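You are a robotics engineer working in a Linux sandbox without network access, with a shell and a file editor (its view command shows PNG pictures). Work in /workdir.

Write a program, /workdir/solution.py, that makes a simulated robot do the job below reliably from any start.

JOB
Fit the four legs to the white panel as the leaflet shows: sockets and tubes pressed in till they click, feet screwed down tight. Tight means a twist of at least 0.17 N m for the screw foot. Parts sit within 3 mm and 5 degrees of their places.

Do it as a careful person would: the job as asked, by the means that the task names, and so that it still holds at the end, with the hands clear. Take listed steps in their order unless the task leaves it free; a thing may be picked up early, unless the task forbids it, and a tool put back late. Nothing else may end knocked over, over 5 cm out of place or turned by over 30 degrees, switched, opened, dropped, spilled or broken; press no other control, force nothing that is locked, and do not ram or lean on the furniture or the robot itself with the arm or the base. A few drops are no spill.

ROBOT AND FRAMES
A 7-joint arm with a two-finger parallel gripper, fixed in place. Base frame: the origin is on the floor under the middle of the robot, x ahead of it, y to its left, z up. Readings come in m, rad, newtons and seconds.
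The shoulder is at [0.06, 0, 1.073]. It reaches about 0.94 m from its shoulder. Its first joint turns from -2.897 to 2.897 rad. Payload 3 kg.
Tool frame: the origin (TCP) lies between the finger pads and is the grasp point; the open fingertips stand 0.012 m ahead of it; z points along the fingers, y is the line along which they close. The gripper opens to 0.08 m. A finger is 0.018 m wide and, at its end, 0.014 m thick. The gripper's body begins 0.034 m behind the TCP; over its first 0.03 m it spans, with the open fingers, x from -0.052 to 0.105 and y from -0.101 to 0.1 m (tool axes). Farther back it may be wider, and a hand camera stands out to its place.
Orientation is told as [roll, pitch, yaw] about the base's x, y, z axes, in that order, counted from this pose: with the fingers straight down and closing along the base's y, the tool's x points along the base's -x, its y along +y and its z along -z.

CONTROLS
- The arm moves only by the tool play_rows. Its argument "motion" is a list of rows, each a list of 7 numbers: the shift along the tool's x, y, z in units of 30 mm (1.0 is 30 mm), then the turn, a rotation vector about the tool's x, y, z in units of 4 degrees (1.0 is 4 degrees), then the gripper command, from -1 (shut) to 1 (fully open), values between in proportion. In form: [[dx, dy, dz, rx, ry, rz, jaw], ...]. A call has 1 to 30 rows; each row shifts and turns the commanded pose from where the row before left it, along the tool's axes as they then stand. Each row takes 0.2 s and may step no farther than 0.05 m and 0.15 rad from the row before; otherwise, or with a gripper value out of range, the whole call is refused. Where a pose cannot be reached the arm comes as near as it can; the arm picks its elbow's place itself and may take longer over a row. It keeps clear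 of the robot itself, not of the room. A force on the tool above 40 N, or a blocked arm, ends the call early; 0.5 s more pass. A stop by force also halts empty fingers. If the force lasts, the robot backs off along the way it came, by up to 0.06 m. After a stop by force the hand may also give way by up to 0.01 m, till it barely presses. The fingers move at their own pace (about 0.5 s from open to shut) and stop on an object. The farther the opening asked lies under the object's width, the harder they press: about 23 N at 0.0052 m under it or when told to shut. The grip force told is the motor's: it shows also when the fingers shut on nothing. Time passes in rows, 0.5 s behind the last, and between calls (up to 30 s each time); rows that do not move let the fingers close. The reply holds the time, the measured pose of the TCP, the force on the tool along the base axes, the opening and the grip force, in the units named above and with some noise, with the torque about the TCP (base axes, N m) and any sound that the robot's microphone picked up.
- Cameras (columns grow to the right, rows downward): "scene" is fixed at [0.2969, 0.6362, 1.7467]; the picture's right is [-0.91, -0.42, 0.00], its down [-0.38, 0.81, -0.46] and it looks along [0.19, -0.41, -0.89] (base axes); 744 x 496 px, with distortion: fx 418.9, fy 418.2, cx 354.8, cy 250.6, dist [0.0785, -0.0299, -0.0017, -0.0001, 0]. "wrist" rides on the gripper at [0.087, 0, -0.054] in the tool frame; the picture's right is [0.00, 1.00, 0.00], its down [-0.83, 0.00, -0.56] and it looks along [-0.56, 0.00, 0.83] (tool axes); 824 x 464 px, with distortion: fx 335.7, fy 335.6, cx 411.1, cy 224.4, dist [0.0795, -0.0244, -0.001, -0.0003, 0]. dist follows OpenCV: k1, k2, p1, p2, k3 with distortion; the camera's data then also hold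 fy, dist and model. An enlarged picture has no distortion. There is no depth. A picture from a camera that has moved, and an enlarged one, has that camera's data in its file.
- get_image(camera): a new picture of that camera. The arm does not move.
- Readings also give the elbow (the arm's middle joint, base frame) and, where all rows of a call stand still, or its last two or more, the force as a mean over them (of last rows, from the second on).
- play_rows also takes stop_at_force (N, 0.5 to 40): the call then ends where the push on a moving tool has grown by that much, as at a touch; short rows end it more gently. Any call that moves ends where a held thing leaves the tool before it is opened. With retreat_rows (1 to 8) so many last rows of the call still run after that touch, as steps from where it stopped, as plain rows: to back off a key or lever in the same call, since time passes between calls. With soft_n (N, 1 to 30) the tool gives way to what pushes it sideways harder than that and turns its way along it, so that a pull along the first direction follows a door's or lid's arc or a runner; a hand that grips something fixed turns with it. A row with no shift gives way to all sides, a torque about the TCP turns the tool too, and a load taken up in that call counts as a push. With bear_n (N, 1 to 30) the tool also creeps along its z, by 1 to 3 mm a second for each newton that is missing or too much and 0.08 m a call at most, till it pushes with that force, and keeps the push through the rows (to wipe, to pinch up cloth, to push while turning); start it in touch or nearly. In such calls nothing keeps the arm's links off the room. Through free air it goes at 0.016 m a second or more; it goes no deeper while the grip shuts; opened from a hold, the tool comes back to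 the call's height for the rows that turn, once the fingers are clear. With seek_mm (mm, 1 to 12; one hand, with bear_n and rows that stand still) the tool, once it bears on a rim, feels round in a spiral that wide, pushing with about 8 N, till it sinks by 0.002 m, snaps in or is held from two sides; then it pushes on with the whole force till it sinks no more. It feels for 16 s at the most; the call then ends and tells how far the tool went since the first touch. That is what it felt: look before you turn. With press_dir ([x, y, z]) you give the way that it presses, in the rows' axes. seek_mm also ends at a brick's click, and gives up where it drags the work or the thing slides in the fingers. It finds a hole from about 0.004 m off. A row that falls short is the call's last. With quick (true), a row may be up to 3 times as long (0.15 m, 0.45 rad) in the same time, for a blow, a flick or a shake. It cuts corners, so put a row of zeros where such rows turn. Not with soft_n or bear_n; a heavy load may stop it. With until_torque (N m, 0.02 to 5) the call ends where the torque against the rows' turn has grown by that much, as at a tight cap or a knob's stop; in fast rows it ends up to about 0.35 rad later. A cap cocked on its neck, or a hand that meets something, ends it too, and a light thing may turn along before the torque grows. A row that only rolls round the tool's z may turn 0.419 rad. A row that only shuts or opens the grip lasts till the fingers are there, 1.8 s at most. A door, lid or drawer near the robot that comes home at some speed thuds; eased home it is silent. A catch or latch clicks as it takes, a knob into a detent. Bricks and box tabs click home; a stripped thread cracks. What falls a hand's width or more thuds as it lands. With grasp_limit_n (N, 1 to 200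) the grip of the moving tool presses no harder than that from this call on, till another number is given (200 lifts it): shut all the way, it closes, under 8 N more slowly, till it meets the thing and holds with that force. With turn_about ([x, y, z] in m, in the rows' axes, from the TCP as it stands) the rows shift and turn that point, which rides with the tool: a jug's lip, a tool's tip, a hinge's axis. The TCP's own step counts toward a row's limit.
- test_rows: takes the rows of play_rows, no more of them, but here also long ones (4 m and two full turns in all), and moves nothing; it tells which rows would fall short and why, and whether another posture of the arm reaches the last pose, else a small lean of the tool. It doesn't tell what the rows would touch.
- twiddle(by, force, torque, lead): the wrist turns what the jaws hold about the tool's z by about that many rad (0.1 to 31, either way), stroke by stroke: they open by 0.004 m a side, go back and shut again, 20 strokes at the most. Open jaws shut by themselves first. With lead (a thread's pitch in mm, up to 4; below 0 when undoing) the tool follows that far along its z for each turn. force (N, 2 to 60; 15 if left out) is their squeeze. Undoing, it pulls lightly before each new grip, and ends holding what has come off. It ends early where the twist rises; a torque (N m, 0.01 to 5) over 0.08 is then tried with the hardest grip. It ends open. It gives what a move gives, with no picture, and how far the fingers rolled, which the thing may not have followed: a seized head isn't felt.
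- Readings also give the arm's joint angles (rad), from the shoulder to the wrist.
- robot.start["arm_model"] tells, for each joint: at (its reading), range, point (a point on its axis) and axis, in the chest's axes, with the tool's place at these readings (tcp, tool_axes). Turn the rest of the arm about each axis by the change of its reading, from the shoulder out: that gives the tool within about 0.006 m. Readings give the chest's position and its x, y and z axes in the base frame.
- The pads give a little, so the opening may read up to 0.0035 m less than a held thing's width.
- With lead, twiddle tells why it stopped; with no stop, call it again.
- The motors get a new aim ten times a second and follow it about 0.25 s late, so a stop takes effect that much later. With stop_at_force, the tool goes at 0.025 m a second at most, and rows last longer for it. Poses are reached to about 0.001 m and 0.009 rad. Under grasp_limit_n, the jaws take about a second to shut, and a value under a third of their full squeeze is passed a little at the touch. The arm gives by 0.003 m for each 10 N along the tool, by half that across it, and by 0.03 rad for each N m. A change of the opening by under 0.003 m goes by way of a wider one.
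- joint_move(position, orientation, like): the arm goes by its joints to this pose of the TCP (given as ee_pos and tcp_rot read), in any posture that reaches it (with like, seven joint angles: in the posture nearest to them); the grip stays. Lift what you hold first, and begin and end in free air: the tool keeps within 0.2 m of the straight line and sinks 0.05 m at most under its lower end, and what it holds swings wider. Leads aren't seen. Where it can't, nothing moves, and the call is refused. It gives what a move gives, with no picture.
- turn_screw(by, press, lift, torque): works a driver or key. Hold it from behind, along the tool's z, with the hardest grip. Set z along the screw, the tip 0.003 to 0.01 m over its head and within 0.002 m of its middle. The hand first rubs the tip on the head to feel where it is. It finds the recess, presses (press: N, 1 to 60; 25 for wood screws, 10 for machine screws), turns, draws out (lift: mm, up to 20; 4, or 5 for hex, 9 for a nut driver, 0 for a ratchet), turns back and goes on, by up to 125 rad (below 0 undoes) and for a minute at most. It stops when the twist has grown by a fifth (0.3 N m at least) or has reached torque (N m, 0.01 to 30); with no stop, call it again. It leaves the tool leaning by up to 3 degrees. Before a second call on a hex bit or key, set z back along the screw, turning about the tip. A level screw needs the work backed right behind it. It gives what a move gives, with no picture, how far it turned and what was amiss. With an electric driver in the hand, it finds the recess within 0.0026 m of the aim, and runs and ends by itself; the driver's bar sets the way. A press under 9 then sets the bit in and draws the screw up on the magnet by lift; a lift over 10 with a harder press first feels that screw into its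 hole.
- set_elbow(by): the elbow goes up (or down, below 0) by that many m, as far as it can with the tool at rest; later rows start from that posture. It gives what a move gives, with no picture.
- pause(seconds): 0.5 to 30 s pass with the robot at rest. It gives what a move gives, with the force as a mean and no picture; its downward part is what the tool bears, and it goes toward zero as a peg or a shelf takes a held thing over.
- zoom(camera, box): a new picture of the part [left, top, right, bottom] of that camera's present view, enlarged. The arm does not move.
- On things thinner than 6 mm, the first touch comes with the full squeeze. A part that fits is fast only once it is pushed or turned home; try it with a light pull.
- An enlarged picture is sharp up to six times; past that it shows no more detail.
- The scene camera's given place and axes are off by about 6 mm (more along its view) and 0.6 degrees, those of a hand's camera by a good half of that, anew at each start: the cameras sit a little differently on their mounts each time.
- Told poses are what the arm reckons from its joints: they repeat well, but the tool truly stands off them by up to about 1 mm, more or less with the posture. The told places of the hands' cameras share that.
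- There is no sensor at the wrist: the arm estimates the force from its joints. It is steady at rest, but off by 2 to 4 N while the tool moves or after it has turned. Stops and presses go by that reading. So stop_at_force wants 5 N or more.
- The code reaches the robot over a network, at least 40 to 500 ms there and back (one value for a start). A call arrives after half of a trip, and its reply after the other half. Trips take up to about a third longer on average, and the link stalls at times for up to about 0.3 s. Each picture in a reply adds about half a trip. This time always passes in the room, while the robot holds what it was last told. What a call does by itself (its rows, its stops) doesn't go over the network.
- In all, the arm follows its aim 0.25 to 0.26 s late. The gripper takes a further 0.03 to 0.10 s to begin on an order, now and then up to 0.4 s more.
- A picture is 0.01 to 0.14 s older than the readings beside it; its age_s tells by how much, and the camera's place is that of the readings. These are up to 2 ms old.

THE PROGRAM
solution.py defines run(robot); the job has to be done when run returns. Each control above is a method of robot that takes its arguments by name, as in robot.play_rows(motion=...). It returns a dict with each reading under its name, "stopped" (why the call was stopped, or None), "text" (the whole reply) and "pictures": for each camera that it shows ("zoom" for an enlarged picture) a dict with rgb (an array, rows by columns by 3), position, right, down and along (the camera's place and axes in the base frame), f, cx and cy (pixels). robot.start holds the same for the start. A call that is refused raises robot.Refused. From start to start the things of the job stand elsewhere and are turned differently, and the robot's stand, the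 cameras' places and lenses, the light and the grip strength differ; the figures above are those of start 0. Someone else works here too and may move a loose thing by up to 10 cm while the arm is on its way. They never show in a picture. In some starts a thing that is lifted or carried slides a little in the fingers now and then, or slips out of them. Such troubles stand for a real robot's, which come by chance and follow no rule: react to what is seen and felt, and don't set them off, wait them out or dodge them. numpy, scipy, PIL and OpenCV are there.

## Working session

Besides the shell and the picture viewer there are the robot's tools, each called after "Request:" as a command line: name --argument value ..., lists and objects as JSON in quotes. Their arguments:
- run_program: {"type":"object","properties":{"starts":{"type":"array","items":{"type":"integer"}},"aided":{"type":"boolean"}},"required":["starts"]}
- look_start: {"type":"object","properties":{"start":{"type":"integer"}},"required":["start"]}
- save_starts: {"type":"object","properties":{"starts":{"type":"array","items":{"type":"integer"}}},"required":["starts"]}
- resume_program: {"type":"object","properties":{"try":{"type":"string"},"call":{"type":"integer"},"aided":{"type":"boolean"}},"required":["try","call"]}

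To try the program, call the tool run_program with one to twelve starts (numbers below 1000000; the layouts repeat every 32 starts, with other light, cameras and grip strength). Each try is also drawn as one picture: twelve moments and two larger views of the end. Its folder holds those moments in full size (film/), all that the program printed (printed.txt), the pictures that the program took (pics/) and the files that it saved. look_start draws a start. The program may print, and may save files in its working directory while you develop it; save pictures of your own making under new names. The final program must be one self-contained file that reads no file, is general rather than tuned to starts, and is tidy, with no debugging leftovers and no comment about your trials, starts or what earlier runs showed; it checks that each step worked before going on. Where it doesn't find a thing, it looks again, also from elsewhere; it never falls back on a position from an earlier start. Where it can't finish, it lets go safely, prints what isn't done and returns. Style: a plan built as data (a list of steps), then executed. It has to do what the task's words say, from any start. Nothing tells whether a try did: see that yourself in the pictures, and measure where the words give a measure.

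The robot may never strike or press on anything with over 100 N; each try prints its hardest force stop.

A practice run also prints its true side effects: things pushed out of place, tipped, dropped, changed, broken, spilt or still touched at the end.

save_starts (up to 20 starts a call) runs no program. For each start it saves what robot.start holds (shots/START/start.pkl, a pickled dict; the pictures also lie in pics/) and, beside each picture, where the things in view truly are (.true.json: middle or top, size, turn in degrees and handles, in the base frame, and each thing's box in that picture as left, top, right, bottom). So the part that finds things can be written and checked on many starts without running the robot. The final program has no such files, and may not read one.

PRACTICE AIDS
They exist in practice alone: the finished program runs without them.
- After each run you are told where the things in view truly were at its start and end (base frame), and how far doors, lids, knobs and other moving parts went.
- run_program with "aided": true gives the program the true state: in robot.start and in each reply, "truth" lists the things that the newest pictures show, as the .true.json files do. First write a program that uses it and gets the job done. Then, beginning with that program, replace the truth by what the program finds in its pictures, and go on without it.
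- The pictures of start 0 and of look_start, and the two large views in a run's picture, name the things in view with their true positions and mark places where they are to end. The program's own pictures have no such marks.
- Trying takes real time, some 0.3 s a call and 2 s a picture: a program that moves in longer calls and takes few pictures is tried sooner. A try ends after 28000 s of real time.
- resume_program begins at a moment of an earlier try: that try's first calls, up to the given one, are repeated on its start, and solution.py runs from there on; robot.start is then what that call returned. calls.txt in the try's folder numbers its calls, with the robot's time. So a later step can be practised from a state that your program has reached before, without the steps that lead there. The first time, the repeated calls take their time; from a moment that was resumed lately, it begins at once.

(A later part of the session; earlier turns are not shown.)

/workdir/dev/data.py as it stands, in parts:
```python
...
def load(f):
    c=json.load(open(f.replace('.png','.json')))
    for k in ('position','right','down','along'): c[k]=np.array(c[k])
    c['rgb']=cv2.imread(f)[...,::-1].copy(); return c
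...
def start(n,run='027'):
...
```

```bash
cd /workdir; cat src/c_arm.py src/d_room.py src/e_job.py src/f_debug.py
```

```text
# ------------------------------------------------------------------ the arm

def as_told(pose):
    """Position and angles in the robot's own steps, so that no rounding adds up from row to row."""
    angles = Rotation.from_matrix(pose.axes @ FINGERS_DOWN).as_euler("xyz", degrees=True)
    return pose.p.round(4), np.radians(angles.round(1))


def axes_of(angles):
    return Rotation.from_euler("xyz", angles).as_matrix() @ FINGERS_DOWN


class Arm:
    """Moves the robot and keeps track of the pose that it was last told."""

    def __init__(self, robot):
        self.robot = robot
        self.reply = robot.start
        self.aim = self.measured()
        self.opening = 0.08
        self.sounds = []

    def measured(self):
        p = self.reply["ee_pos"]
        return pose_from(p, axes_of(self.reply["tcp_rot"]), bearing(p) - self.reply["joint angles"][6])

    @property
    def p(self):
        return np.array(self.reply["ee_pos"])

    @property
    def width(self):
        return self.reply["width"]

    @property
    def force(self):
        return np.array(self.reply.get("mean force", self.reply["wrist_force"]))

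    def note(self, reply):
        self.reply = reply
        heard = reply.get("heard") or []
        self.sounds += heard.replace(",", " ").split() if isinstance(heard, str) else list(heard)
        return reply["stopped"]

    def rows_through(self, poses):
        rows, told = [], [as_told(pose) for pose in [self.aim] + poses]
        for (a, before), (b, after) in zip(told, told[1:]):
            axes = axes_of(before)
            spin = Rotation.from_matrix(axes.T @ axes_of(after)).as_rotvec()
            rows.append(np.r_[(b - a) @ axes / 0.03, spin / np.radians(4), self.opening / 0.04 - 1].tolist())
        return rows

    def follow(self, poses, **options):
        """Go through the poses, one a row; returns why it stopped early, or None."""
        for first in range(0, len(poses), 30):
            batch = poses[first:first + 30]
            stopped = self.note(self.robot.play_rows(motion=self.rows_through(batch), **options))
            self.aim = self.measured() if stopped else batch[-1]
            if stopped:
                return stopped
        return None

    def move(self, *goals, step=0.045, spin=0.14, rest=0, **options):
        """Go in straight lines from goal to goal."""
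        poses = []
        for a, b in zip((self.aim,) + goals, goals):
            angle = abs(b.yaw - a.yaw) + np.linalg.norm(b.lean - a.lean)
            count = int(np.ceil(max(np.linalg.norm(b.p - a.p) / step, angle / spin) - 1e-6))
            poses += [a.toward(b, (k + 1) / count) for k in range(count)]
        return self.follow(poses + [goals[-1]] * rest, **options)

    def settle(self, goal):
        """Go by the joints to a pose nearby, elbow up, in free air: this ends any drift of pose and posture."""
        p, angles = as_told(goal)
        like = np.array(self.reply["joint angles"])
        like[[0, 2]] += np.clip(like[2], -0.5, 0.5) * np.array([np.cos(like[1]), -1])
        stopped = self.note(self.robot.joint_move(position=p.tolist(), orientation=angles.tolist(), like=like.tolist()))
        self.aim = self.measured() if stopped else goal
        return stopped

    def grip(self, opening, squeeze=200, rows=2):
        self.opening = opening
        return self.follow([self.aim] * rows, grasp_limit_n=squeeze)


# ------------------------------------------------------------------ room for the hand

HAND_BOXES = np.array([[[-0.024, -0.102, -0.11], [0.024, 0.102, -0.034]],
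                       [[-0.053, -0.02, -0.11], [0.113, 0.02, -0.046]],
                       [[-0.055, -0.055, -0.30], [0.055, 0.055, -0.10]]])
FINGER_BOXES = np.array([[[-0.0095, 0, -0.012], [0.0095, 0.016, 0.013]],
                         [[-0.011, 0.005, -0.04], [0.011, 0.027, -0.012]]])
BOX_CORNERS = np.array(list(itertools.product((False, True), repeat=3)))
MOST_STRETCH = 0.7155


def skin(thing):
    """Points all over a thing."""
    if thing.kind is LEAFLET:
        face = np.linspace(np.linspace(SHEET[0], SHEET[1], 36), np.linspace(SHEET[3], SHEET[2], 36), 25)
        props = np.linspace(face[:, [0, -1]], face[:, [0, -1]] * [0, 1, 0] + [0.0965, 0, 0], 12)
        return thing.place(np.concatenate([face.reshape(-1, 3), props.reshape(-1, 3)]))
    return thing.place(np.concatenate([
        np.linspace(low[::2], high[::2], 2 + int((high[0, 2] - low[0, 2]) / 0.012)).reshape(-1, 3)
        for low, high in (np.split(corners, 2) for corners in thing.kind.solids)]))


class Room:
    """Tells how near the hand, and what it holds, come to the things on the bench."""

    def __init__(self, panel, things):
        self.panel = panel
        edge = np.linspace(SQUARE, np.roll(SQUARE, 1, axis=0), 36).reshape(-1, 2)
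        jig = panel_points(panel, edge * (PANEL_HALF + 0.02)) - 0.006 * UP
        self.points = np.concatenate([panel_points(panel, edge * PANEL_HALF), jig] + [skin(t) for t in things])

    def floor(self, points):
        local = (points - at_height(self.panel, 0)) @ turn(self.panel[2] * UP)
        return np.where((abs(local[..., :2]) < PANEL_HALF).all(axis=-1), PANEL_Z, TABLE_Z)

    def gap(self, pose, opening, held=None):
        left = FINGER_BOXES + [0, opening / 2, 0]
        boxes = [HAND_BOXES, left, np.sort(left * [1, -1, 1], axis=1)]
        corners = np.concatenate([np.where(BOX_CORNERS, high, low) for low, high in np.concatenate(boxes)])
        corners = corners @ pose.axes.T + pose.p
        least = (corners[:, 2] - self.floor(corners)).min() + 0.004
        local = (self.points[apart(self.points, pose.p) < 0.28] - pose.p) @ pose.axes
        frames = [(local, np.concatenate(boxes))]
        if held:
            shape = np.concatenate(held.kind.solids)
            frames.append(((local - held.p) @ held.axes, np.array([[shape.min(axis=0), shape.max(axis=0)]])))
        for points, limits in frames:
            outside = np.maximum(np.maximum(limits[:, :1] - points, points - limits[:, 1:]), 0)
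            least = min(least, np.sqrt((outside ** 2).sum(axis=2).min(initial=1)))
        return least

    def way_gap(self, poses, opening, held=None, enough=0.0):
        least = 1.0
        for a, b in zip(poses, poses[1:]):
            length = np.linalg.norm(b.p - a.p) + 0.11 * (abs(b.yaw - a.yaw) + np.linalg.norm(b.lean - a.lean))
            for share in np.linspace(0, 1, 2 + int(length / 0.02)):
                pose = a.toward(b, share)
                least = min(least, self.gap(pose, opening, held) if stretch(pose) < MOST_STRETCH + 0.002 else -1)
                if least <= enough:
                    return least
        return least

    def route(self, start, goal, opening, held=None):
        """Poses that lead up, across and down to the goal, no higher than the things between ask for."""
        def drawn_in(pose):
            return pose.shifted(min(0, 0.55 - apart(pose.p, SHOULDER)) * heading(bearing(pose.p)))

        best, widest = None, 0.003
        wanted = min(0.02, min(self.gap(pose, opening, held) for pose in (start, goal)) - 0.002)
        for z in max(start.p[2], goal.p[2]) + np.arange(0, 0.25, 0.025):
            a, b = start.at(z), goal.at(z)
            for way in ([a, b], [a, drawn_in(a), b], [a, drawn_in(b), b], [a, drawn_in(a), drawn_in(b), b]):
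                gap = self.way_gap(way, opening, held, widest)
                if gap > widest:
                    best, widest = way + [goal], gap
                    if gap >= wanted:
                        return best
        if best is None:
            raise Failure("there is no clear way for the hand")
        return best


# ------------------------------------------------------------------ the job

GRIP_HEIGHT = {SOCKET: 0.029, TUBE: 0.086, FOOT: 0.027}
GRIP_WIDTH = {SOCKET: 0.0407, TUBE: 0.0266, FOOT: 0.048}
SEAT_HEIGHT = {SOCKET: -0.010, TUBE: 0.005, FOOT: 0.077}    # of the part's underside over the panel
MOUTH_HEIGHT = {SOCKET: 0.0, TUBE: 0.026, FOOT: 0.093}      # where it first meets its counterpart
SPIN_RANGE = (-1.85, 3.4)                                   # of the hand's yaw against the arm's bearing
PITCH = 0.003
THREAD_TURNS = 3


def yaws_at(p, yaw, period):
    """All yaws a whole number of periods from the given one that the wrist can take at that place."""
    low, high = bearing(p) + np.array(SPIN_RANGE)
    return np.arange(low + (yaw - low) % period, high, period)


@dataclass
class Leg:
    p: np.ndarray
    parts: dict = field(default_factory=dict)
    turned: float = 0.0


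class Job:
    def __init__(self, robot):
        self.robot = robot
        self.arm = Arm(robot)
        self.mount = np.zeros(6)
        self.panel = self.bench = self.leaflet = None
        self.legs, self.loose = [], []
        self.held = None        # the part in the fingers, in the tool's frame

    # -------------------------------------------------------------- looking

    def look(self):
        view = View(self.robot.get_image(camera="wrist")["pictures"]["wrist"], self.mount)
        view.hand, view.width = self.arm.measured(), self.arm.width
        return view if self.bench is None else prepare(view, self.bench, view.hand, view.width)

    def look_from_above(self, angle, distance):
        lean = np.interp(distance, [0.5, 0.66], [-0.3, -0.15]) * heading(angle)
        self.go(self.arm.aim.at(max(self.arm.aim.p[2], 1.05)),
                Pose(at_height(SHOULDER + distance * heading(angle), 1.13), angle, lean), rest=2)
        return self.look()

    def sweep(self, shift=0.0):
        stations = [(0.66, 0.44), (0.5, 0.66), (0, 0.6), (-0.5, 0.66), (-0.66, 0.44), (0, 0.44)]
        return [self.look_from_above(bearing(self.panel) + angle + shift, distance) for angle, distance in stations]

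    def survey(self):
        """Find the panel, calibrate the hand's camera on its holes, and find the leaflet and the parts."""
        self.arm.grip(0.08)
        for angle in np.radians([0, -35, 35, -70, 70]):
            self.panel = find_panel([self.look_from_above(angle, 0.5)])
            if self.panel is not None:
                break
        else:
            raise Failure("the panel was not found")
        views, close = self.sweep(), []
        for k, spin in ((2, 0.4), (1, 1.9), (3, -0.4), (0, -1.4)):
            self.go(Pose(panel_points(self.panel, LEG_PLACES[k] * [0.7, 1]) + 0.13 * UP, self.panel[2] + spin), rest=3)
            close.append(self.look())
        self.mount, self.panel, miss = calibrate(views + close, self.panel)
        log('calibrated', self.mount, self.panel, miss)  #DBG
        if miss > 0.6:
            raise Failure("the holes do not fit the panel's pattern")
        self.bench = bench_colour(views, self.panel)
        self.legs = [Leg(p) for p in panel_points(self.panel, LEG_PLACES)]
        self.take_stock([prepare(view, self.bench, view.hand, view.width) for view in views])

    def take_stock(self, views):
        self.leaflet = find_leaflet(views, self.panel)
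        if self.leaflet is None:
            raise Failure("the leaflet, which the hand must keep clear of, was not found")
        self.loose = find_standing(views, self.open_places(panel_points(self.panel, grid([0.05, 0], [0.34, 0.7], 0.005))))
        log('stock', self.leaflet.p, [(t.kind.name, *t.p[:2].round(3).tolist(), round(float(t.score), 2)) for t in self.loose])  #DBG

    def open_places(self, places):
        """Those places that are neither under the panel nor under or behind the leaflet."""
        local = (at_height(places, TABLE_Z) - self.leaflet.p) @ self.leaflet.axes
        beside = (local[:, 0] < SHEET[0, 0] - 0.01) | (abs(local[:, 1]) > SHEET[1, 1] + 0.01)
        return places[beside & (self.room().floor(at_height(places, 0)) == TABLE_Z)]

    def fitted(self):
        return [part for leg in self.legs for part in leg.parts.values()]

    def room(self, without=()):
        return Room(self.panel, [t for t in self.loose + self.fitted() + [self.leaflet] if t not in without])

    def all_in_place(self, view):
        """Whether the view shows no bare bench where a loose thing should be."""
        for thing in self.loose + [self.leaflet]:
            pixels = view.project(thing.place(thing.kind.within))
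            pixels = pixels[visible(view, pixels)]
            if len(pixels) > 8 and sample(view.plain, pixels).mean() < 0.6:
                log('missing', thing.kind.name, thing.p)  #DBG
                return False
        return True

    # -------------------------------------------------------------- moving

    def check_hold(self):
        if self.held and self.arm.width < 0.015:
            kind, self.held = self.held.kind, None
            raise Failure(f"the {kind.name} slipped out of the fingers")

    def go(self, *goals, **options):
        stopped = self.arm.move(*goals, **options)
        self.check_hold()
        if stopped:
            raise Failure(f"the arm stopped on its way ({stopped})")

    def travel(self, goal):
        opening = self.arm.width if self.held else max(self.arm.width, self.arm.opening)
        self.go(*self.room().route(self.arm.aim, goal, opening, self.held), step=0.035 if self.held else 0.045)
        self.arm.settle(goal)
        self.go(goal, rest=2)

    def feel(self, goal, force, step=0.002):
        """Go slowly toward the goal; tells whether something was touched."""
        stopped = self.arm.move(goal, step=step, stop_at_force=force)
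        self.check_hold()
        return bool(stopped)

    def heard(self):
        sounds, self.arm.sounds = self.arm.sounds, []
        return sounds

    # -------------------------------------------------------------- picking up

    def grasps(self, part):
        """Ways to take an upright part: (cost, pose, opening)."""
        room, ways = self.room(without=[part]), []
        opening = GRIP_WIDTH[part.kind] + 0.016
        for tilt in (0, 0.2, 0.35, 0.5, 0.65, 0.8, 0.95):
            rise = 0 if part.kind is FOOT else max(0.0, 0.013 * (np.cos(tilt) - 1) + 0.009 * np.sin(tilt))
            p = part.p + (GRIP_HEIGHT[part.kind] + rise) * UP
            for yaw, sign in itertools.product(yaws_at(p, part.yaw, np.pi / 12), (1, -1) if tilt else (1,)):
                pose = Pose(p, yaw, sign * tilt * heading(yaw))
                if stretch(pose) > MOST_STRETCH or pose.lean @ heading(bearing(p)) < tilt - 0.4:
                    continue
                gap = room.way_gap([pose, pose.shifted(0.08 * UP)], opening, enough=0.003)
                if gap > 0.003:
                    askew = abs(wrap(yaw - part.yaw, np.pi / 2)) if part.kind is SOCKET else 0
                    cost = (2 * tilt + 150 * max(0, 0.015 - gap) + 50 * max(0, stretch(pose) - 0.695)
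                            + 0.3 * askew + 0.08 * abs(yaw - bearing(p)))
                    ways.append((cost, pose, opening))
            if ways and min(way[0] for way in ways) < 2 * tilt + 0.3:
                break
        return ways

    def pick(self, kind):
        arm = self.arm
        ways = [(*way, part) for part in self.loose if part.kind is kind for way in self.grasps(part)]
        if not ways:
            raise Failure(f"no {kind.name} was found within reach")
        cost, pose, opening, part = min(ways, key=lambda way: way[0])
        log('pick', kind.name, part.p, 'yaw', pose.yaw, 'lean', pose.lean, 'cost', cost, 'stretch', stretch(pose))  #DBG
        arm.opening = opening
        self.travel(pose.shifted(0.08 * UP))
        for height in (0.028, 0):
            view = self.look()
            seen, support = fit(part, [view], ON_BENCH if kind is SOCKET else ON_BENCH[:2])
            log('  seen', (seen.p - part.p) * 1000, np.degrees(seen.yaw - part.yaw), support)  #DBG
            if support < 0.4 or not self.all_in_place(view):
                raise Failure("the parts are no longer where they were")
            pose = pose.shifted(seen.p - part.p)
            part.p, part.axes = seen.p, seen.axes
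            if self.feel(pose.shifted(height * UP), 8, step=0.005):
                raise Failure(f"the hand met something on its way down to a {kind.name}")
        arm.grip(0, rows=3)
        if abs(arm.width - GRIP_WIDTH[kind]) > 0.004:
            arm.grip(opening)
            raise Failure(f"the fingers did not close on the {kind.name}")
        hand = arm.measured()
        self.loose.remove(part)
        self.held = Thing(kind, (part.p - hand.p) @ hand.axes * [1, 0, 1], hand.axes.T @ part.axes)
        self.go(pose.shifted(0.04 * UP), step=0.01)

    # -------------------------------------------------------------- fitting

    def holding_pose(self, p, yaw):
        """The tool pose near that yaw that holds the part upright at p; a socket also square with the panel."""
        upright = pose_from(p, self.held.axes.T, yaw)
        spin = yaw - upright.yaw
        if self.held.kind is SOCKET:
            spin -= wrap(spin - self.panel[2], np.pi / 2)
        axes = turn(spin * UP) @ upright.axes
        return pose_from(p - axes @ self.held.p, axes, yaw)

    def viewing_pose(self, seated):
        """Where the camera shows the held part with its place in front of it."""
        kind = self.held.kind
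        return seated.shifted((MOUTH_HEIGHT[kind] - SEAT_HEIGHT[kind] + 0.025) * UP + 0.04 * heading(seated.yaw))

    def best_yaw(self, leg):
        room, ways = self.room(without=leg.parts.values()), []
        for yaw in yaws_at(leg.p, self.panel[2], np.pi / 8):
            pose = self.holding_pose(leg.p + SEAT_HEIGHT[self.held.kind] * UP, yaw)
            above = self.viewing_pose(pose)
            spin = pose.yaw - bearing(leg.p)
            gap = room.way_gap([pose, pose.at(above.p[2]), above], self.arm.width + 0.016)
            if gap > 0.004 and SPIN_RANGE[0] < spin < SPIN_RANGE[1]:
                inward = heading(pose.yaw) @ (at_height(self.panel, PANEL_Z) - leg.p)
                awkward = np.linalg.norm(pose.lean) - pose.lean @ heading(bearing(leg.p))
                ways.append((150 * max(0, 0.02 - gap) - 4 * inward + 0.15 * abs(spin) + 4 * awkward, pose.yaw))
        if not ways:
            raise Failure("there is no room for the hand at the leg")
        return min(ways)[1]

    def check_held(self, leg):
        """See how the part sits in the fingers and, for a socket, just where its holes are."""
        view, kind = self.look(), self.held.kind
        hand = view.hand
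        if kind is SOCKET:
            holes = leg.p + at_height(PEGS, 0) @ turn(self.panel[2] * UP).T
            spots = dark_spots(view)
            if len(spots):
                offsets = (view.on_plane(spots, PANEL_Z) - holes[:, None]).reshape(-1, 3)
                offsets = offsets[apart(offsets, [0, 0]) < 0.004]
                log('  holes', (offsets[:, :2] * 1000).T)  #DBG
                if len(offsets) >= 2:
                    leg.p = leg.p + offsets.mean(axis=0)
        for part in self.fitted() + self.loose:
            for corners in part.kind.solids:
                if view.depth(part.place(corners)).min() > 0.02:
                    cv2.fillConvexPoly(view.free, cv2.convexHull(view.project(part.place(corners)).astype(np.int32)), 0)
        part = Thing(kind, hand.p + hand.axes @ self.held.p, hand.axes @ self.held.axes)
        x, y, z = hand.axes.T
        none = np.zeros(3)
        freedom = [np.r_[0.002 * x, none], np.r_[0.0001 * y, none], np.r_[0.002 * z, none],
                   np.r_[none, 0.003 * x], np.r_[none, 0.06 * y]]
        if kind is SOCKET:
            freedom.append(np.r_[none, 0.05 * part.axes[:, 2]])
        part, support = fit(part, [view], np.array(freedom), (0.005, 0.003, 0.0015, 0.001), hand.p)
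        seen = Thing(kind, (part.p - hand.p) @ hand.axes, hand.axes.T @ part.axes)
        log('  in hand', seen.p * 1000, (seen.p - self.held.p) * 1000, np.degrees(Rotation.from_matrix(seen.axes @ self.held.axes.T).as_rotvec()), support)  #DBG
        if support > 0.4:
            self.held = seen

    def underside(self):
        hand = self.arm.measured()
        return hand.p + hand.axes @ self.held.p

    def insert(self, kind, leg, short_by, force):
        """Fetch a part and lower it into its place, till it is short_by from its seat or meets that force."""
        if not self.held:
            self.pick(kind)
        yaw = self.best_yaw(leg)
        depth = MOUTH_HEIGHT[kind] - SEAT_HEIGHT[kind]
        self.travel(self.viewing_pose(self.holding_pose(leg.p + SEAT_HEIGHT[kind] * UP, yaw)))
        self.check_held(leg)
        seated = self.holding_pose(leg.p + SEAT_HEIGHT[kind] * UP, yaw)
        self.go(seated.shifted((depth + 0.02) * UP), seated.shifted((depth + 0.008) * UP), step=0.01, rest=1)
        log('  over', (self.underside() - leg.p) * 1000, 'yaw', seated.yaw, seated.lean)  #DBG
        self.feel(seated.shifted(short_by * UP), force, step=0.0015)
        left = self.underside()[2] - PANEL_Z - SEAT_HEIGHT[kind]
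        log('  in', (self.underside() - leg.p) * 1000, 'left', left, self.arm.sounds)  #DBG
        if left > depth - 0.004:
            self.go(self.arm.aim.shifted(0.02 * UP), step=0.005)
            raise Failure(f"the {kind.name} did not go in")
        leg.parts[kind] = Thing(kind, leg.p + SEAT_HEIGHT[kind] * UP, turn(self.panel[2] * UP))

    def let_go(self):
        self.held = None
        self.arm.grip(self.arm.width + 0.012)
        self.go(self.arm.aim.shifted(0.04 * UP), step=0.01)

    def upright_over(self, leg, height, opening):
        """A pose with the fingers straight down over the leg that has room, near the present yaw."""
        room = self.room(without=leg.parts.values())
        return min((Pose(leg.p + height * UP, yaw) for yaw in yaws_at(leg.p, self.arm.aim.yaw, np.pi / 8)),
                   key=lambda pose: 0.1 * abs(pose.yaw - self.arm.aim.yaw) - 100 * min(room.gap(pose, opening), 0.015))

    def press(self, touch, force):
        """Press along the fingers, from just short of the pose of first touch; tells whether it clicked."""
        along = touch.axes[:, 2]
        self.feel(touch.shifted(-0.003 * along), 8, step=0.005)
        self.go(self.arm.aim, rest=2)
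        idle = self.arm.force
        for depth in np.arange(-0.001, 0.008, 0.001):
            self.go(touch.shifted(depth * along), rest=2)
            log('  press', round(depth * 1000), (self.arm.p - touch.p) * 1000, self.arm.force - idle, self.arm.sounds)  #DBG
            if self.arm.sounds or (idle - self.arm.force) @ along > force:
                break
        self.go(touch.shifted(-0.035 * along), step=0.01)
        return "snap" in self.arm.sounds

    def fit_socket(self, number):
        leg = self.legs[number]
        self.heard()
        self.insert(SOCKET, leg, -0.004, 8)
        self.let_go()
        if self.heard()[-1:] != ["snap"]:
            self.reseat(leg)

    def fit_tube(self, number):
        leg = self.legs[number]
        if TUBE not in leg.parts:
            self.insert(TUBE, leg, 0.005, 6)
            self.let_go()
        if "pop" in self.heard():
            self.reseat(leg)
        self.arm.opening = 0.031
        touch = self.upright_over(leg, SEAT_HEIGHT[FOOT] + 0.014, self.arm.opening)
        self.travel(touch.shifted(0.03 * UP))
        clicked = self.press(touch, 8)
        if "pop" in self.heard():
            self.reseat(leg)
        if not clicked:
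            raise Failure("the tube did not click")

    def reseat(self, leg):
        """Press the socket home with one fingertip on a corner of its plate."""
        room, ways = self.room(without=[leg.parts[SOCKET]]), []
        for corner, tilt, side in itertools.product(range(4), (0.3, 0.45), (1, -1)):
            angle = self.panel[2] + np.pi / 4 + corner * np.pi / 2
            for yaw in yaws_at(leg.p, angle, 2 * np.pi):
                pose = Pose(leg.p + 0.004 * UP - 0.032 * heading(angle), yaw, tilt * heading(angle))
                pose = pose.shifted(-pose.axes @ [0, side * 0.047, 0.012])
                back = pose.shifted(-0.15 * pose.axes[:, 2])
                ways.append((min(room.way_gap([pose, back], 0.08), 0.01) + 0.002 * pose.lean @ heading(bearing(leg.p)), pose, back))
        gap, pose, back = max(ways, key=lambda way: way[0])
        log('reseat', gap)  #DBG
        if gap < 0.001:
            raise Failure("there is no room to press the socket home")
        self.arm.opening = 0.08
        self.travel(back)
        self.heard()
        self.press(pose, 10)
        self.go(back, step=0.02)
        if self.heard()[-1:] != ["snap"]:
            raise Failure("the socket did not click")

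    def put_foot(self, number):
        leg = self.legs[number]
        self.insert(FOOT, leg, THREAD_TURNS * PITCH + 0.0025, 6)
        self.let_go()
        if "pop" in self.heard():
            self.reseat(leg)

    def screw_foot(self, number):
        leg, arm = self.legs[number], self.arm

        def on_head(yaw, turned):
            rise = max(0.0, PITCH * (THREAD_TURNS - turned / (2 * np.pi)))
            return Pose(leg.p + (SEAT_HEIGHT[FOOT] + GRIP_HEIGHT[FOOT] + rise) * UP, yaw)

        first = bearing(leg.p) + 2.9
        arm.opening = 0.06
        self.travel(on_head(first, leg.turned).shifted(0.035 * UP))
        for _ in range(7):
            start = on_head(first, leg.turned)
            self.go(start, step=0.005, rest=2)
            arm.grip(0.051)
            idle = arm.force
            log('  at', (arm.p - start.p) * 1000)  #DBG
            arm.grip(0, squeeze=3, rows=3)
            log('  g3', (arm.p - start.p) * 1000, arm.force - idle, arm.width, arm.sounds)  #DBG
            arm.grip(0, squeeze=12, rows=3)
            log('  g12', (arm.p - start.p) * 1000, arm.force - idle, arm.width, arm.sounds)  #DBG
            stopped = arm.move(on_head(first - 4.2, leg.turned + 4.2), until_torque=0.28)
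            leg.turned += first - arm.aim.yaw
            log('  turned', leg.turned, (arm.p - leg.p) * 1000, arm.force - idle, arm.reply['moment'], arm.width, arm.sounds, stopped)  #DBG
            arm.grip(0.06)
            if "pop" in self.heard():
                self.go(arm.aim.shifted(0.04 * UP))
                self.reseat(leg)
                arm.opening = 0.06
                self.travel(on_head(first, leg.turned).shifted(0.035 * UP))
            elif stopped:
                break
        self.go(arm.aim.shifted(0.04 * UP))

    def stand_clear(self):
        self.look_from_above(bearing(self.panel), 0.5)

    def recover(self):
        if not self.held and self.bench is not None:
            self.arm.opening = 0.08
            self.take_stock(self.sweep())


PLAN = ([("find the panel and the parts", Job.survey)]
        + [(f"press in socket {k + 1}", Job.fit_socket, k) for k in (1, 2, 0, 3)]
        + [(f"press in tube {k + 1}", Job.fit_tube, k) for k in (0, 3, 1, 2)]
        + [step for k in (0, 3, 1, 2) for step in ((f"put on foot {k + 1}", Job.put_foot, k),
                                                   (f"screw down foot {k + 1}", Job.screw_foot, k))]
        + [("take the hand away", Job.stand_clear)])


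def run(robot):
    job = Job(robot)
    DEBUG['job'] = job  #DBG
    for name, action, *arguments in PLAN:
        for attempt in range(3):
            try:
                log('==', name)  #DBG
                if attempt:
                    job.recover()
                action(job, *arguments)
                break
            except (Failure, robot.Refused) as trouble:
                print(f"{name}: {trouble}")
        else:
            break
    print(' ' * 3000)  #DBG
DEBUG = {'calls': 0}  #DBG
def log(*a):  #DBG
    f = lambda x: np.array2string(x, precision=4 if abs(x).max(initial=0) < 1.2 and x.size != 3 else (3 if abs(x).max(initial=0) < 1.2 else 1), suppress_small=True, max_line_width=200).replace('\n', '') if isinstance(x, np.ndarray) else ('%.4g' % x if isinstance(x, float) else str(x))  #DBG
    print('%.1f' % DEBUG['job'].arm.reply['t'] if 'job' in DEBUG else '', ' '.join(' '.join(f(x).split()) if not isinstance(x, str) else x for x in a))  #DBG
```

```bash
cd /workdir; cat src/x_screw.py tmp/e_left.py; cat tmp/last.sh; ls runs | tail -50
```

```text
def setup(robot, xy=(0.67639, 0.17726)):
    job = Job(robot); DEBUG['job'] = job
    job.panel = np.array([0.596, 0.05, 0.0005]); job.leaflet = Thing(LEAFLET, np.array([0.863, 0.114, 0.74]), turn(0.035 * UP))
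    job.legs = [Leg(p) for p in panel_points(job.panel, LEG_PLACES)]
    leg = job.legs[0]; leg.p = at_height(xy, PANEL_Z)
    for l in job.legs:
        for k in (SOCKET, TUBE) + ((FOOT,) if l is leg else ()): l.parts[k] = Thing(k, l.p + SEAT_HEIGHT[k] * UP)
    return job, job.arm, leg
def truth(job, leg):
    r = job.robot.zoom(camera='wrist', box=[300, 150, 520, 400])
    return [(t['name'][-4:], t['yaw'], t['foot_top_z'][1]) for t in r['truth'] if apart(t['centre'], leg.p) < 0.03]
def on_head(leg, yaw, turned, extra=0):
    return Pose(leg.p + (0.104 + extra + max(0.0, PITCH * (3 - turned / (2 * np.pi)))) * UP, yaw)
def centre(job, leg, z, yaws):
    job.mount = np.array([-0.0004, 0.0017, -0.0047, -0.0033, -0.0018, 0.0014]); job.bench = np.array([107., 96, 81])
    LEG = Kind('leg', [s + h * UP for k, h in ((SOCKET, -0.01), (TUBE, 0.005), (FOOT, z - 0.032 - PANEL_Z)) for s in k.solids[:3 if k is TUBE else 2]], FOOT.within + 0.08 * UP, None, None)
    out = []
    for yaw in yaws:
        job.go(Pose(at_height(leg.p, z + 0.03), yaw), rest=3)
        v = job.look()
        for part in job.fitted():
            if part.kind is not FOOT:
                for c in part.kind.solids[:2]:
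                    if part.kind is SOCKET: cv2.fillConvexPoly(v.free, cv2.convexHull(v.project(part.place(c)).astype(np.int32)), 0)
        t, s = fit(Thing(FOOT, at_height(leg.p, z - 0.032)), [v], np.diag([.002, .002, .0001, 0, 0, 0])[:3], (0.003, 0.0015, 0.001))
        log('centre', yaw, (t.p - leg.p)[:2] * 1000, s); out.append(t.p)
    return np.mean(out, axis=0)
def land(job, goal, tol=0.00015):
    arm = job.arm; bias = np.zeros(3)
    for k in range(6):
        g = goal.shifted(bias)
        job.go(replace(g, yaw=g.yaw + 0.1), g, spin=0.05, rest=2)
        e = at_height(arm.p - goal.p, 0); log('  land', e[:2] * 1000, arm.reply['tcp_rot'])
        if np.linalg.norm(e) < tol: break
        bias -= 0.7 * e
def loaded(arm, pose, D):
    e = np.array(arm.reply['elbow']); out = heading(bearing(pose.p))
    lev = [((pose.p - j) @ out, j[2] - pose.p[2], k) for j, k in ((SHOULDER, 4500), (e, 3500))] + [(0.088, 0.21, 2000)]
    zz = 0.0003 + sum(r * r / k for r, h, k in lev); xz = sum(r * h / k for r, h, k in lev); tz = sum(r / k for r, h, k in lev)
    return Pose(pose.p - D * (zz * UP + xz * out), pose.yaw, pose.lean - D * tz * out)
def swing(arm, goal):
    p, angles = as_told(goal)
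    like = np.array(arm.reply['joint angles']); like[6] -= goal.yaw - arm.aim.yaw
    stopped = arm.note(arm.robot.joint_move(position=p.tolist(), orientation=angles.tolist(), like=like.tolist()))
    arm.aim = arm.measured() if stopped else goal
    return ((np.array(arm.reply['joint angles']) - like) * 1000)[[0, 2]], stopped
def jm(arm, P, like):
    p, a = as_told(P); arm.note(arm.robot.joint_move(position=p.tolist(), orientation=a.tolist(), like=[float(v) for v in like])); arm.aim = P
def left(q2, q7): return [1.33, q2, -0.45 - 0.72 * q2, 1.76, 0.2 + 0.87 * q2, 0.3 + 0.8 * q2, q7]
def zoom_on(job, p, radius):
    v = job.look(); px = v.project(p + at_height(circle(radius), 0))
    box = np.r_[px.min(axis=0), px.max(axis=0)].round().astype(int).tolist()
    r = job.robot.zoom(camera='wrist', box=box)
    return v.picture, r['pictures']['zoom'], box
def rim(job, c):
    job.mount = np.array([-0.0004, 0.0017, -0.0047, -0.0033, -0.0018, 0.0014])
    r = job.robot.zoom(camera='wrist', box=[280, 305, 545, 455]); v = View(r['pictures']['zoom'], job.mount); yaw = job.arm.aim.yaw
    th = yaw + np.radians(np.arange(-95, 95.1, 0.5)); rad = np.arange(0.021, 0.029, 0.00005)
    pts = c + rad[None, :, None] * np.stack([np.cos(th), np.sin(th), 0 * th], 1)[:, None]
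    im = sample(cv2.GaussianBlur(v.rgb, (0, 0), 1), v.project(pts))
    g = np.linalg.norm(im[:, 4:] - im[:, :-4], axis=2); e = rad[2:-2][g.argmax(1)]
    A = np.stack([np.ones_like(th), np.cos(th - yaw), np.sin(th - yaw), np.cos(16 * th), np.sin(16 * th)], 1)
    s = least_squares(lambda x: A @ x - e * 1e3, [24, 0, 0, 0, 0], loss='cauchy', f_scale=0.15)
    return yaw, s.x[1], s.x[2], [(t['yaw'], t['foot_top_z'][1]) for t in r['truth'] if apart(t['centre'], c) < 0.03 and t['name'][-4:] == 'foot']
def rim_centre(job, pose, top, yaws):
    R = []
    for y in yaws:
        swing(job.arm, replace(pose, yaw=y)); R.append(rim(job, at_height(pose.p, top)))
    y, a, l = np.array([r[:3] for r in R]).T
    e1 = np.linalg.lstsq(np.c_[-np.sin(y), np.cos(y), y * 0 + 1], l, rcond=None)[0]; e2 = np.linalg.lstsq(np.c_[np.cos(y), np.sin(y), y * 0 + 1], a, rcond=None)[0]
    log('  rim', pose.p[:2], e1.round(2).tolist(), e2.round(2).tolist(), R[-1][3])
    return at_height(pose.p[:2] + e1[:2] / 1000, PANEL_Z)
def stroke(arm, goal, n, squeeze=4, **kw):
    a = arm.aim; poses = [a] * 5 + [a.toward(goal, (k + 1) / n) for k in range(n)] + [goal] * 4
    rows = arm.rows_through(poses)
    for row in rows[:n + 6]: row[6] = -1
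    stopped = arm.note(arm.robot.play_rows(motion=rows, grasp_limit_n=squeeze, **kw))
    arm.aim = arm.measured() if stopped else goal
    return stopped
def chain(model, q):
    axes, shift, points = np.eye(3), SHOULDER * UP, []
    for point, axis, angle in zip(np.array(model["point"]), np.array(model["axis"]), q - model["at"]):
        points.append(axes @ point + shift)
        axes = axes @ turn(angle * axis)
        shift = points[-1] - axes @ point
    return axes @ model["tcp"] + shift, axes @ np.transpose(model["tool_axes"]), points[3]
def posture(arm, pose, z):
    def misses(q):
        p, axes, elbow = chain(arm.model, q)
        return np.r_[p - pose.p, (axes - pose.axes).ravel(), elbow[2] - z]
    b = bearing(pose.p)
    return least_squares(misses, [b + 1.1, 1.3, -1.4, 1.8, 1.3, 1.3, b - 0.6 - pose.yaw]).x
def run(robot):
    job, arm, leg = setup(robot, (0.6756, 0.1778)); b = bearing(leg.p); arm.opening = 0.07
    hi = b + 2.6; turned = 0
    start = on_head(leg, hi, 0); P = start.at(0.97); job.travel(P)
    jm(arm, P, left(1.2, -3.25)); job.go(P.at(0.91)); jm(arm, P.at(0.91), left(1.33, -3.25)); job.go(start, step=0.01)
    for k in range(4):
        start = on_head(leg, hi, turned)
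        for j in range(8):
            jm(arm, start, left(1.36 + 0.003 * j, -3.25)); e = at_height(arm.p - start.p, 0)
            if np.linalg.norm(e) < 0.00025: break
        log('  jm', j, e * 1000, arm.reply['elbow'][2], arm.sounds)
        arm.grip(0.058)
        stroke(arm, on_head(leg, hi - 4.6, turned + 4.6, -0.0005), 20, soft_n=30)
        turned += 4.6; log('stroke', (arm.p - start.p) * 1000, arm.reply['elbow'], arm.sounds)
        if arm.sounds: break
    log(truth(job, leg))
    print(' ' * 3000)
d=$(ls -d /workdir/runs/* | tail -1); echo $d; sed -E 's/the commanded pose now.*//' $d/printed.txt | grep -v "^ *$"
026_start6
027_start0
027_start1
027_start10
027_start11
027_start2
027_start3
027_start4
027_start5
027_start6
027_start7
027_start8
027_start9
028_start1
029_start1
030_start1
031_start1
032_start1
033_start1
034_start1
035_start1
036_start1
037_start1
038_start1
039_start1
040_start1
041_start1
042_start1
043_start1
044_start1
045_start1
046_start1
047_start1
048_start1
049_start1
050_start1
051_start1
052_start1
053_start1
054_start1
055_start1
056_start1
057_start1
058_start1
059_start1
060_start1
061_start1
062_start1
063_start1
064_start1
```

```bash
cd /workdir; for r in 062 063 064; do echo == $r; sed -E 's/the commanded pose now.*//' runs/${r}_start1/printed.txt | grep -v "^ *$" | head -40; done; echo; sed -E 's/the commanded pose now.*//' runs/028_start1/printed.txt | grep -v "^ *$" | head -120
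```

```text
== 062
416.2   jm 0 [-0.1 0. 0. ] 1.153 []
424.9 stroke [-0.4 0.5 -2.8] [0.2131, 0.2791, 1.147] []
432.0   jm 0 [-0.2 0.1 0. ] 1.153 []
440.9 stroke [-0.3 0.5 -2.1] [0.2141, 0.279, 1.1471] []
452.7   jm 5 [-0.1 0.2 0. ] 1.147 []
461.3 stroke [-0.3 0.2 -2.2] [0.2129, 0.279, 1.1451] []
475.0   jm 7 [-0.3 0.1 0. ] 1.146 []
483.9 stroke [-0.4 0.5 -2.2] [0.2139, 0.279, 1.1442] []
483.9 [('tube', -34.0, 0.851), ('cket', -90.0, 0.784), ('foot', -64.0, 0.868)]
== 063
411.5   land [-0.1 0.3] [0.0, -0.005, -2.899]
413.4   land [ 0.2 -0.3] [-0.005, 0.002, -2.899]
415.4   land [0. 0.] [-0.003, 0.002, -2.901]
424.0 stroke [-0.2 -0.2 -2.6] [0.271, 0.1069, 1.299] ['pop']
424.0 [('tube', -35.0, 0.851), ('cket', -91.0, 0.784), ('foot', 7.0, 0.874)]
== 064
0.62 0.28 1.123 1.138 [5 0] 1.163 1.151 [0 2] eq 1.145 yaw0 2.55 [1.379, 1.272, -1.381, 1.854, 1.326, 1.311, 1.513]
0.62 -0.25 1.124 1.138 [-7 -4] 1.164 1.151 [1 3] eq 1.145 yaw0 2.55 [0.85, 1.274, -1.382, 1.854, 1.33, 1.312, 1.508]
0.7 -0.25 1.119 1.128 [-7 -2] 1.156 1.141 [-1  8] eq 1.133 yaw0 2.69 [0.607, 1.283, -1.29, 1.496, 1.253, 1.325, 1.511]
0.74 -0.25 1.116 1.121 [-10  -8] 1.153 1.135 [ 3 -1] eq 1.124 yaw0 2.79 [0.454, 1.281, -1.206, 1.271, 1.171, 1.325, 1.499]
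0.54 0 1.124 1.143 [-2 -8] 1.167 1.157 [ 3 -1] eq 1.152 yaw0 2.45 [1.307, 1.269, -1.447, 2.145, 1.375, 1.311, 1.513]
0.46 0 1.125 1.146 [3 1] 1.166 1.16 [ 1 -8] eq 1.157 yaw0 2.38 [1.517, 1.276, -1.504, 2.412, 1.414, 1.311, 1.511]
0.38 0.3 1.123 1.145 [ 6 -3] 1.161 1.158 [2 4] eq 1.156 yaw0 2.34 [2.039, 1.297, -1.557, 2.662, 1.452, 1.321, 1.508]
0.3 -0.4 1.12 1.137 [ 8 -3] 1.159 1.153 [1 1] eq 1.149 yaw0 2.35 [1.602, 1.325, -1.607, 2.908, 1.478, 1.34, 1.508]

0.0 == find the panel and the parts
37.7 calibrated [-0.0004 0.0017 -0.0047 -0.0033 -0.0018 0.0014] [0.596 0.05 0.001] 0.2307
37.7 stock [0.864 0.114 0.74 ] [('foot', 0.44, -0.189, 0.78), ('socket', 0.716, 0.485, 0.75), ('socket', 0.475, 0.362, 0.75), ('socket', 0.497, 0.499, 0.71), ('foot', 0.454, -0.366, 0.71), ('socket', 0.697, 0.349, 0.71), ('foot', 0.53, -0.194, 0.71), ('tube', 0.641, -0.261, 0.7), ('foot', 0.633, -0.475, 0.69), ('tube', 0.65, -0.367, 0.59), ('tube', 0.815, -0.154, 0.56), ('tube', 0.728, -0.341, 0.56)]
37.7 == press in socket 2
37.7 pick socket [0.475 0.362 0.74 ] yaw 1.097 lean [0. 0. 0.] cost 0.03032 stretch 0.4727
49.2   seen [0.718 0.361 0. ] -0.4685 0.888
52.5   seen [0.582 0.288 0. ] 0.2511 0.8916
63.9   holes [[ 0.3556 0.4088 0.1836 0.1455] [-0.1301 -0.2924 -0.2408 -0.1098]]
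63.9   in hand [ 1. -0.2 28.6] [ 0.214 -0.159 -0.706] [ 0.03 0.724 -0.084] 0.6577
66.7   over [-0.4 -0.1 8.3] yaw 1.573 [-0.004 0.011 0. ]
70.6   in [-0.2 0.8 -9.4] left 0.0006002 ['snap']
73.7 == press in socket 3
73.7 pick socket [0.497 0.499 0.74 ] yaw 1.33 lean [0. 0. 0.] cost 0.03835 stretch 0.5831
81.5   seen [0.875 0.922 0. ] 0.06599 0.9516
84.8   seen [0.467 0.288 0. ] 0.3698 0.8061
97.0   holes [[ 0.0174 -0.0391 -0.0354 -0.0426] [-0.272 -0.3728 -0.2856 -0.157 ]]
97.0   in hand [-0.1 -0.3 28.9] [-0.099 -0.329 -0.522] [ 0.022 0.025 -0.035] 0.9643
99.8   over [-0.6 0.1 7.9] yaw -0.006088 [-0.002 0.003 0. ]
103.5   in [ 0.5 0.3 -9.8] left 0.0002193 ['snap']
106.4 == press in socket 1
106.4 pick socket [0.697 0.349 0.74 ] yaw -0.1176 lean [ 0. -0. 0.] cost 0.04949 stretch 0.645
111.9   seen [1.8 0.2 0. ] -0.02604 0.9274
115.3   seen [ 0.48 -0.03 0. ] -0.05555 0.9639
128.9   holes [[ 0.5674 0.4971 0.131 0.214 ] [-0.5193 -0.8671 -0.7752 -0.4415]]
128.9   in hand [ 0.7 0.5 27.9] [ 0.645 0.526 -1.128] [-0.014 0.111 -0.034] 0.7727
131.6   over [-0.3 0.2 8.2] yaw 3.143 [0.002 0. 0. ]
135.3   in [-0.6 -0. -8.9] left 0.001131 ['snap']
138.2 == press in socket 4
138.2 pick socket [0.716 0.485 0.74 ] yaw 0.39 lean [0.185 0.076 0. ] cost 0.6993 stretch 0.699
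145.8   seen [ 1.3 -0.1 0. ] -0.1052 0.8824
149.1   seen [0.982 0.403 0. ] 0.005684 0.9879
159.8   holes [[-0.186 -0.2921 -0.2685 -0.1564] [ 0.1412 0.0011 0.1128 0.2994]]
159.8   in hand [ 7. -0.4 28.6] [ 0.627 -0.383 -0.816] [-0.066 0.663 -0.364] 0.7043
162.5   over [-0.2 0.2 8.4] yaw 0.2589 [0.201 0.055 0. ]
166.5   in [ 0.5 0.2 -9.7] left 0.0002645 ['snap']
169.3 == press in tube 1
169.3 pick tube [ 0.65 -0.367 0.74 ] yaw -0.5236 lean [ 0. -0. 0.] cost 0.002652 stretch 0.608
176.0   seen [ 0.372 -0.049 0. ] 0 0.7938
179.2   seen [ 0.5 -0.059 0. ] 0 0.8099
191.7   in hand [-1.4 0.1 86.8] [-1.3 0.1 0.7] [-0.088 -0.392 -0. ] 0.9714
194.4   over [ 0.6 -0. 34.1] yaw -1.178 [-0.002 0.006 0. ]
198.4   in [-0.3 -0.5 10.1] left 0.00511 []
208.9   press -1 [-0.2 0.4 1.3] [-0.16 0.09 -0.46] []
210.2   press 0 [-0.085 0.541 0.4 ] [-0.24 0.35 -0.42] []
211.6   press 1 [0.015 0.641 0.1 ] [-0.47 0.43 1.07] []
212.9   press 2 [-0.185 0.341 -0.9 ] [-1.1 0.6 1.4] ['snap']
214.4 == press in tube 4
214.4 pick tube [ 0.728 -0.341 0.74 ] yaw -0.5236 lean [ 0. -0. 0.] cost 0.004106 stretch 0.663
220.2   seen [ 0.955 -0.731 0. ] 0 0.8969
223.5   seen [ 0.263 -0.014 0. ] 0 0.8028
236.3   in hand [-1.7 0.3 86.7] [-0.893 0.306 0.407] [-0.202 -0.21 -0. ] 0.9533
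239.1   over [-0.1 -0. 34.3] yaw -0.7848 [-0.005 0.003 0. ]
243.0   in [-0.1 -0.3 10.6] left 0.005587 []
253.5   press -1 [-0.306 -0.358 1.2 ] [-0.74 -0.43 -0.69] []
254.8   press 0 [-0.206 -0.358 0.2 ] [-0.33 -0.34 -0.16] []
256.2   press 1 [-0.206 -0.258 0. ] [-0.5 -0.2 2.2] []
257.5   press 2 [-0.206 -0.358 -0.9 ] [-0.6 -0.8 2.3] ['snap']
259.1 == press in tube 2
259.1 pick tube [ 0.641 -0.261 0.74 ] yaw -0.5236 lean [ 0. -0. 0.] cost 0.008171 stretch 0.5505
264.7   seen [ 0.78 -0.437 0. ] 0 0.8438
267.9   seen [0.324 0.073 0. ] 0 0.8298
280.5   in hand [-0.4 0.8 86.8] [-0.193 0.751 0.321] [-0.282 -0.399 0. ] 0.9714
283.0   over [ 0.2 0.3 34.5] yaw 1.964 [ 0.011 -0.005 0. ]
285.9   in [-0.5 0.5 23.1] left 0.01808 []
press in tube 2: the tube did not go in
287.4 == press in tube 2
291.1   in hand [-0.2 0.8 86.8] [ 0.159 0.017 -0.001] [-0.007 -0.134 -0. ] 0.9717
293.6   over [ 0.1 0.7 33.8] yaw 1.964 [ 0.012 -0.007 0. ]
296.4   in [-0.3 0.7 23.3] left 0.01828 []
press in tube 2: the tube did not go in
298.0 == press in tube 2
301.7   in hand [-0.4 0.5 86.6] [-0.174 -0.315 -0.199] [ 0.016 0.098 -0. ] 0.9135
304.4   over [ 0. -0.8 34.5] yaw 1.964 [ 0.011 -0.006 0. ]
308.4   in [-0.3 -0.1 10.8] left 0.005779 []
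318.9   press -1 [ 0.25 -0.316 1. ] [-0.79 -0.09 -0.15] []
320.2   press 0 [ 0.35 -0.116 0.4 ] [-1.4 -0.1 -0.1] []
321.5   press 1 [ 0.45 -0.116 0.2 ] [-1.5 -0. 1.7] []
322.8   press 2 [ 0.35 -0.216 -0.8 ] [-1.4 -0.1 2.2] ['snap']
324.4 == press in tube 3
324.4 pick tube [ 0.815 -0.154 0.74 ] yaw 0.5236 lean [0. 0. 0.] cost 0.1792 stretch 0.6835
329.9   seen [1.103 0.043 0. ] 0 0.8316
333.2   seen [0.03 0.197 0. ] 0 0.8652
344.6   in hand [-1.2 -0.8 86.8] [-1.154 -0.82 0.191] [-0.006 -0.213 -0. ] 0.8519
347.4   over [-0.5 -0.4 33.8] yaw 0.786 [-0.007 -0.001 0. ]
351.3   in [-0.2 0.1 10.4] left 0.005404 []
361.5   press -1 [-0.2 0.6 1.4] [-0.29 0.22 -0.31] []
362.9   press 0 [-0.152 0.453 0.2 ] [-0.28 0.17 -0.14] []
364.2   press 1 [-0.052 0.353 -0.1 ] [-0.7 -0.2 1.6] []
365.6   press 2 [ 0.048 0.753 -0.9 ] [-0.9 0.5 2.4] ['snap']
367.1 == put on foot 1
367.1 pick foot [ 0.454 -0.366 0.74 ] yaw -0.7854 lean [ 0. -0. 0.] cost 0.002925 stretch 0.4603
373.3   seen [ 0.479 -0.532 0. ] 0 0.8654
376.6   seen [ 0.091 -0.014 0. ] 0 0.8367
388.9   in hand [-0.1 0.6 26.7] [-0.119 0.629 -0.363] [-0.005 0.909 -0. ] 0.9286
391.7   over [ 0. -0.3 101.3] yaw -1.178 [ 0.005 -0.012 0. ]
394.2   in [ 0.6 0.3 88.2] left 0.01117 []
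397.1 == screw down foot 1
411.7   at [-0.085 0.441 0.1 ]
413.2   g3 [-0.085 0.541 0.1 ] [ 0.13 0.46 -0.06] 0.0488 []
414.5   g12 [-0.085 0.541 0.1 ] [ 0.26 0.57 -0.01] 0.0486 []
421.3   turned 4.2 [ -0.6 0. 111.2] [ 3.7 10.3 -4.7] [-0.16, 0.86, -0.24] 0.0486 ['pop'] None
423.8 reseat 0.004292 Pose(p=array([0.68445056, 0.23563215, 0.77346404]), yaw=np.float64(-0.7848332107705351), lean=array([ 0.21225185, -0.21201216, 0. ]))
437.4   press -1 [-0.7 1. 2.5] [-2.1 0.7 3. ] ['snap']
455.3   at [-0.085 -0.059 -0.095]
456.8   g3 [-0.085 0.041 0.105] [0.24 0.56 0.32] 0.0488 ['pop']
458.2   g12 [-0.085 0.041 0.105] [0.48 0.26 0.08] 0.0486 ['pop']
465.3   turned 8.4 [ -0.1 0.2 109. ] [ 0. 10.7 -5.8] [-0.35, 0.59, -0.22] 0.0486 ['pop'] None
467.6 reseat 0.004292 Pose(p=array([0.68445056, 0.23563215, 0.77346404]), yaw=np.float64(-0.7848332107705351), lean=array([ 0.21225185, -0.21201216, 0. ]))
481.2   press -1 [-0.4 0.6 2.6] [-0.2 -0.8 3. ] ['snap']
499.1   at [-0.185 0.041 0.511]
500.8   g3 [-0.185 0.341 0.611] [-0.15 0.77 0.16] 0.0488 []
502.1   g12 [-0.185 0.541 0.611] [-0.31 0.83 -0.01] 0.0484 []
509.3   turned 12.6 [ 0. 0.6 107.4] [-1.2 9.9 -5.9] [-0.08, 0.48, -0.17] 0.0484 ['pop'] None
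511.5 reseat 0.004292 Pose(p=array([0.68445056, 0.23563215, 0.77346404]), yaw=np.float64(-0.7848332107705351), lean=array([ 0.21225185, -0.21201216, 0. ]))
525.1   press -1 [-0.9 0.7 2.4] [-0.6 -0.2 2.3] []
526.4   press 0 [-0.7 0.7 2.2] [-2.5 -0.1 3.9] []
527.8   press 1 [-0.6 0.8 2.1] [-3.3 0. 6.1] []
529.1   press 2 [-0.5 0.9 1.9] [-3.4 0.1 8.2] []
530.5   press 3 [-0.4 0.8 1.7] [-3.9 0.2 10. ] []
screw down foot 1: the socket did not click
```

View /workdir/start0/pics/000_scene.png

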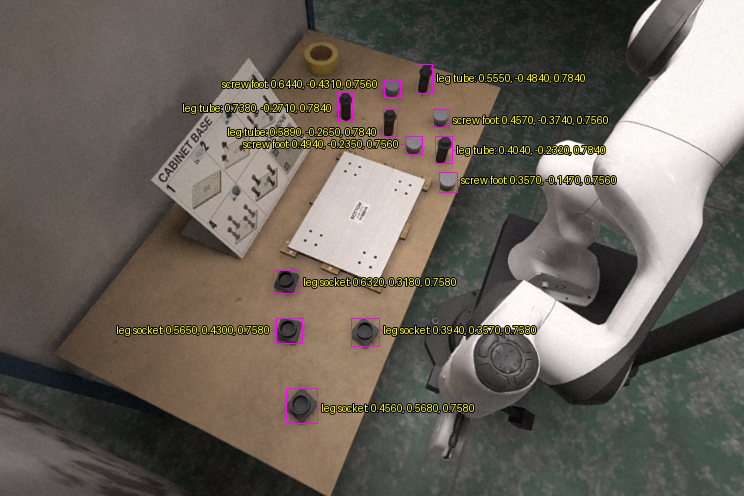

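```bash
cd /workdir; tail -8 runs/062_start1/calls.txt | cut -c1-200; python - <<'E'
import pickle
s=pickle.load(open('shots/0/start.pkl','rb'))
print(s.keys()); print(s['arm_model']); print(s['text'][:1500])
E
nproc
```

```text
256 471.3 s joint_move
257 472.2 s joint_move
258 473.2 s joint_move
259 474.1 s joint_move
260 475.0 s joint_move
261 476.2 s play_rows
262 483.9 s play_rows
263 484.1 s zoom
dict_keys(['stopped', 'text', 't', 'ee_pos', 'tcp_rot', 'wrist_force', 'moment', 'width', 'grip_force', 'joint angles', 'elbow', 'chest position', 'chest axes', 'pictures', 'arm_model'])
{'at': [1.27793, -0.09146, 0.02409, 2.39005, 0.00314, 0.84369, 1.30027], 'range': [[-2.86234, 2.86234], [-1.72788, 1.72788], [-2.86234, 2.86234], [0.10472, 3.03687], [-2.86234, 2.86234], [-0.57596, 3.12414], [-3.64774, 2.07694]], 'point': [[0.06, 0.0, 0.0], [0.06, 0.0, 0.0], [0.0517, -0.0276, 0.3147], [0.0735, 0.0516, 0.3222], [0.1646, 0.3808, 0.1284], [0.1646, 0.3808, 0.1284], [0.1881, 0.4655, 0.0213]], 'axis': [[0.0, 0.0, 1.0], [-0.9574, 0.2887, 0.0], [-0.0264, -0.0875, 0.9958], [-0.9641, 0.2656, -0.0022], [0.1997, 0.7195, -0.6652], [-0.9635, 0.2676, 0.0001], [-0.0003, -0.0005, -1.0]], 'slides': [False, False, False, False, False, False, False], 'tcp': [0.1881, 0.4655, -0.0787], 'tool_axes': [[-1.0, 0.0004, 0.0003], [0.0004, 1.0, -0.0005], [-0.0003, -0.0005, -1.0]]}
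t: 0.0
ee_pos: [0.1882, 0.4653, 0.9942]
tcp_rot: [0.0, 0.0, 0.0]
wrist_force: [0.0, 0.0, 0.0]
moment: [0.0, 0.0, 0.0]
width: 0.0799
grip_force: 0.1
joint angles: [1.278, -0.091, 0.024, 2.389, 0.003, 0.843, 1.3]
elbow: [0.0728, 0.052, 1.395]
chest position: [0.0001, -0.0, 1.0732]
chest axes: [[1.0, -0.0002, 0.0], [0.0002, 1.0, 0.0], [0.0, 0.0, 1.0]]
2
```

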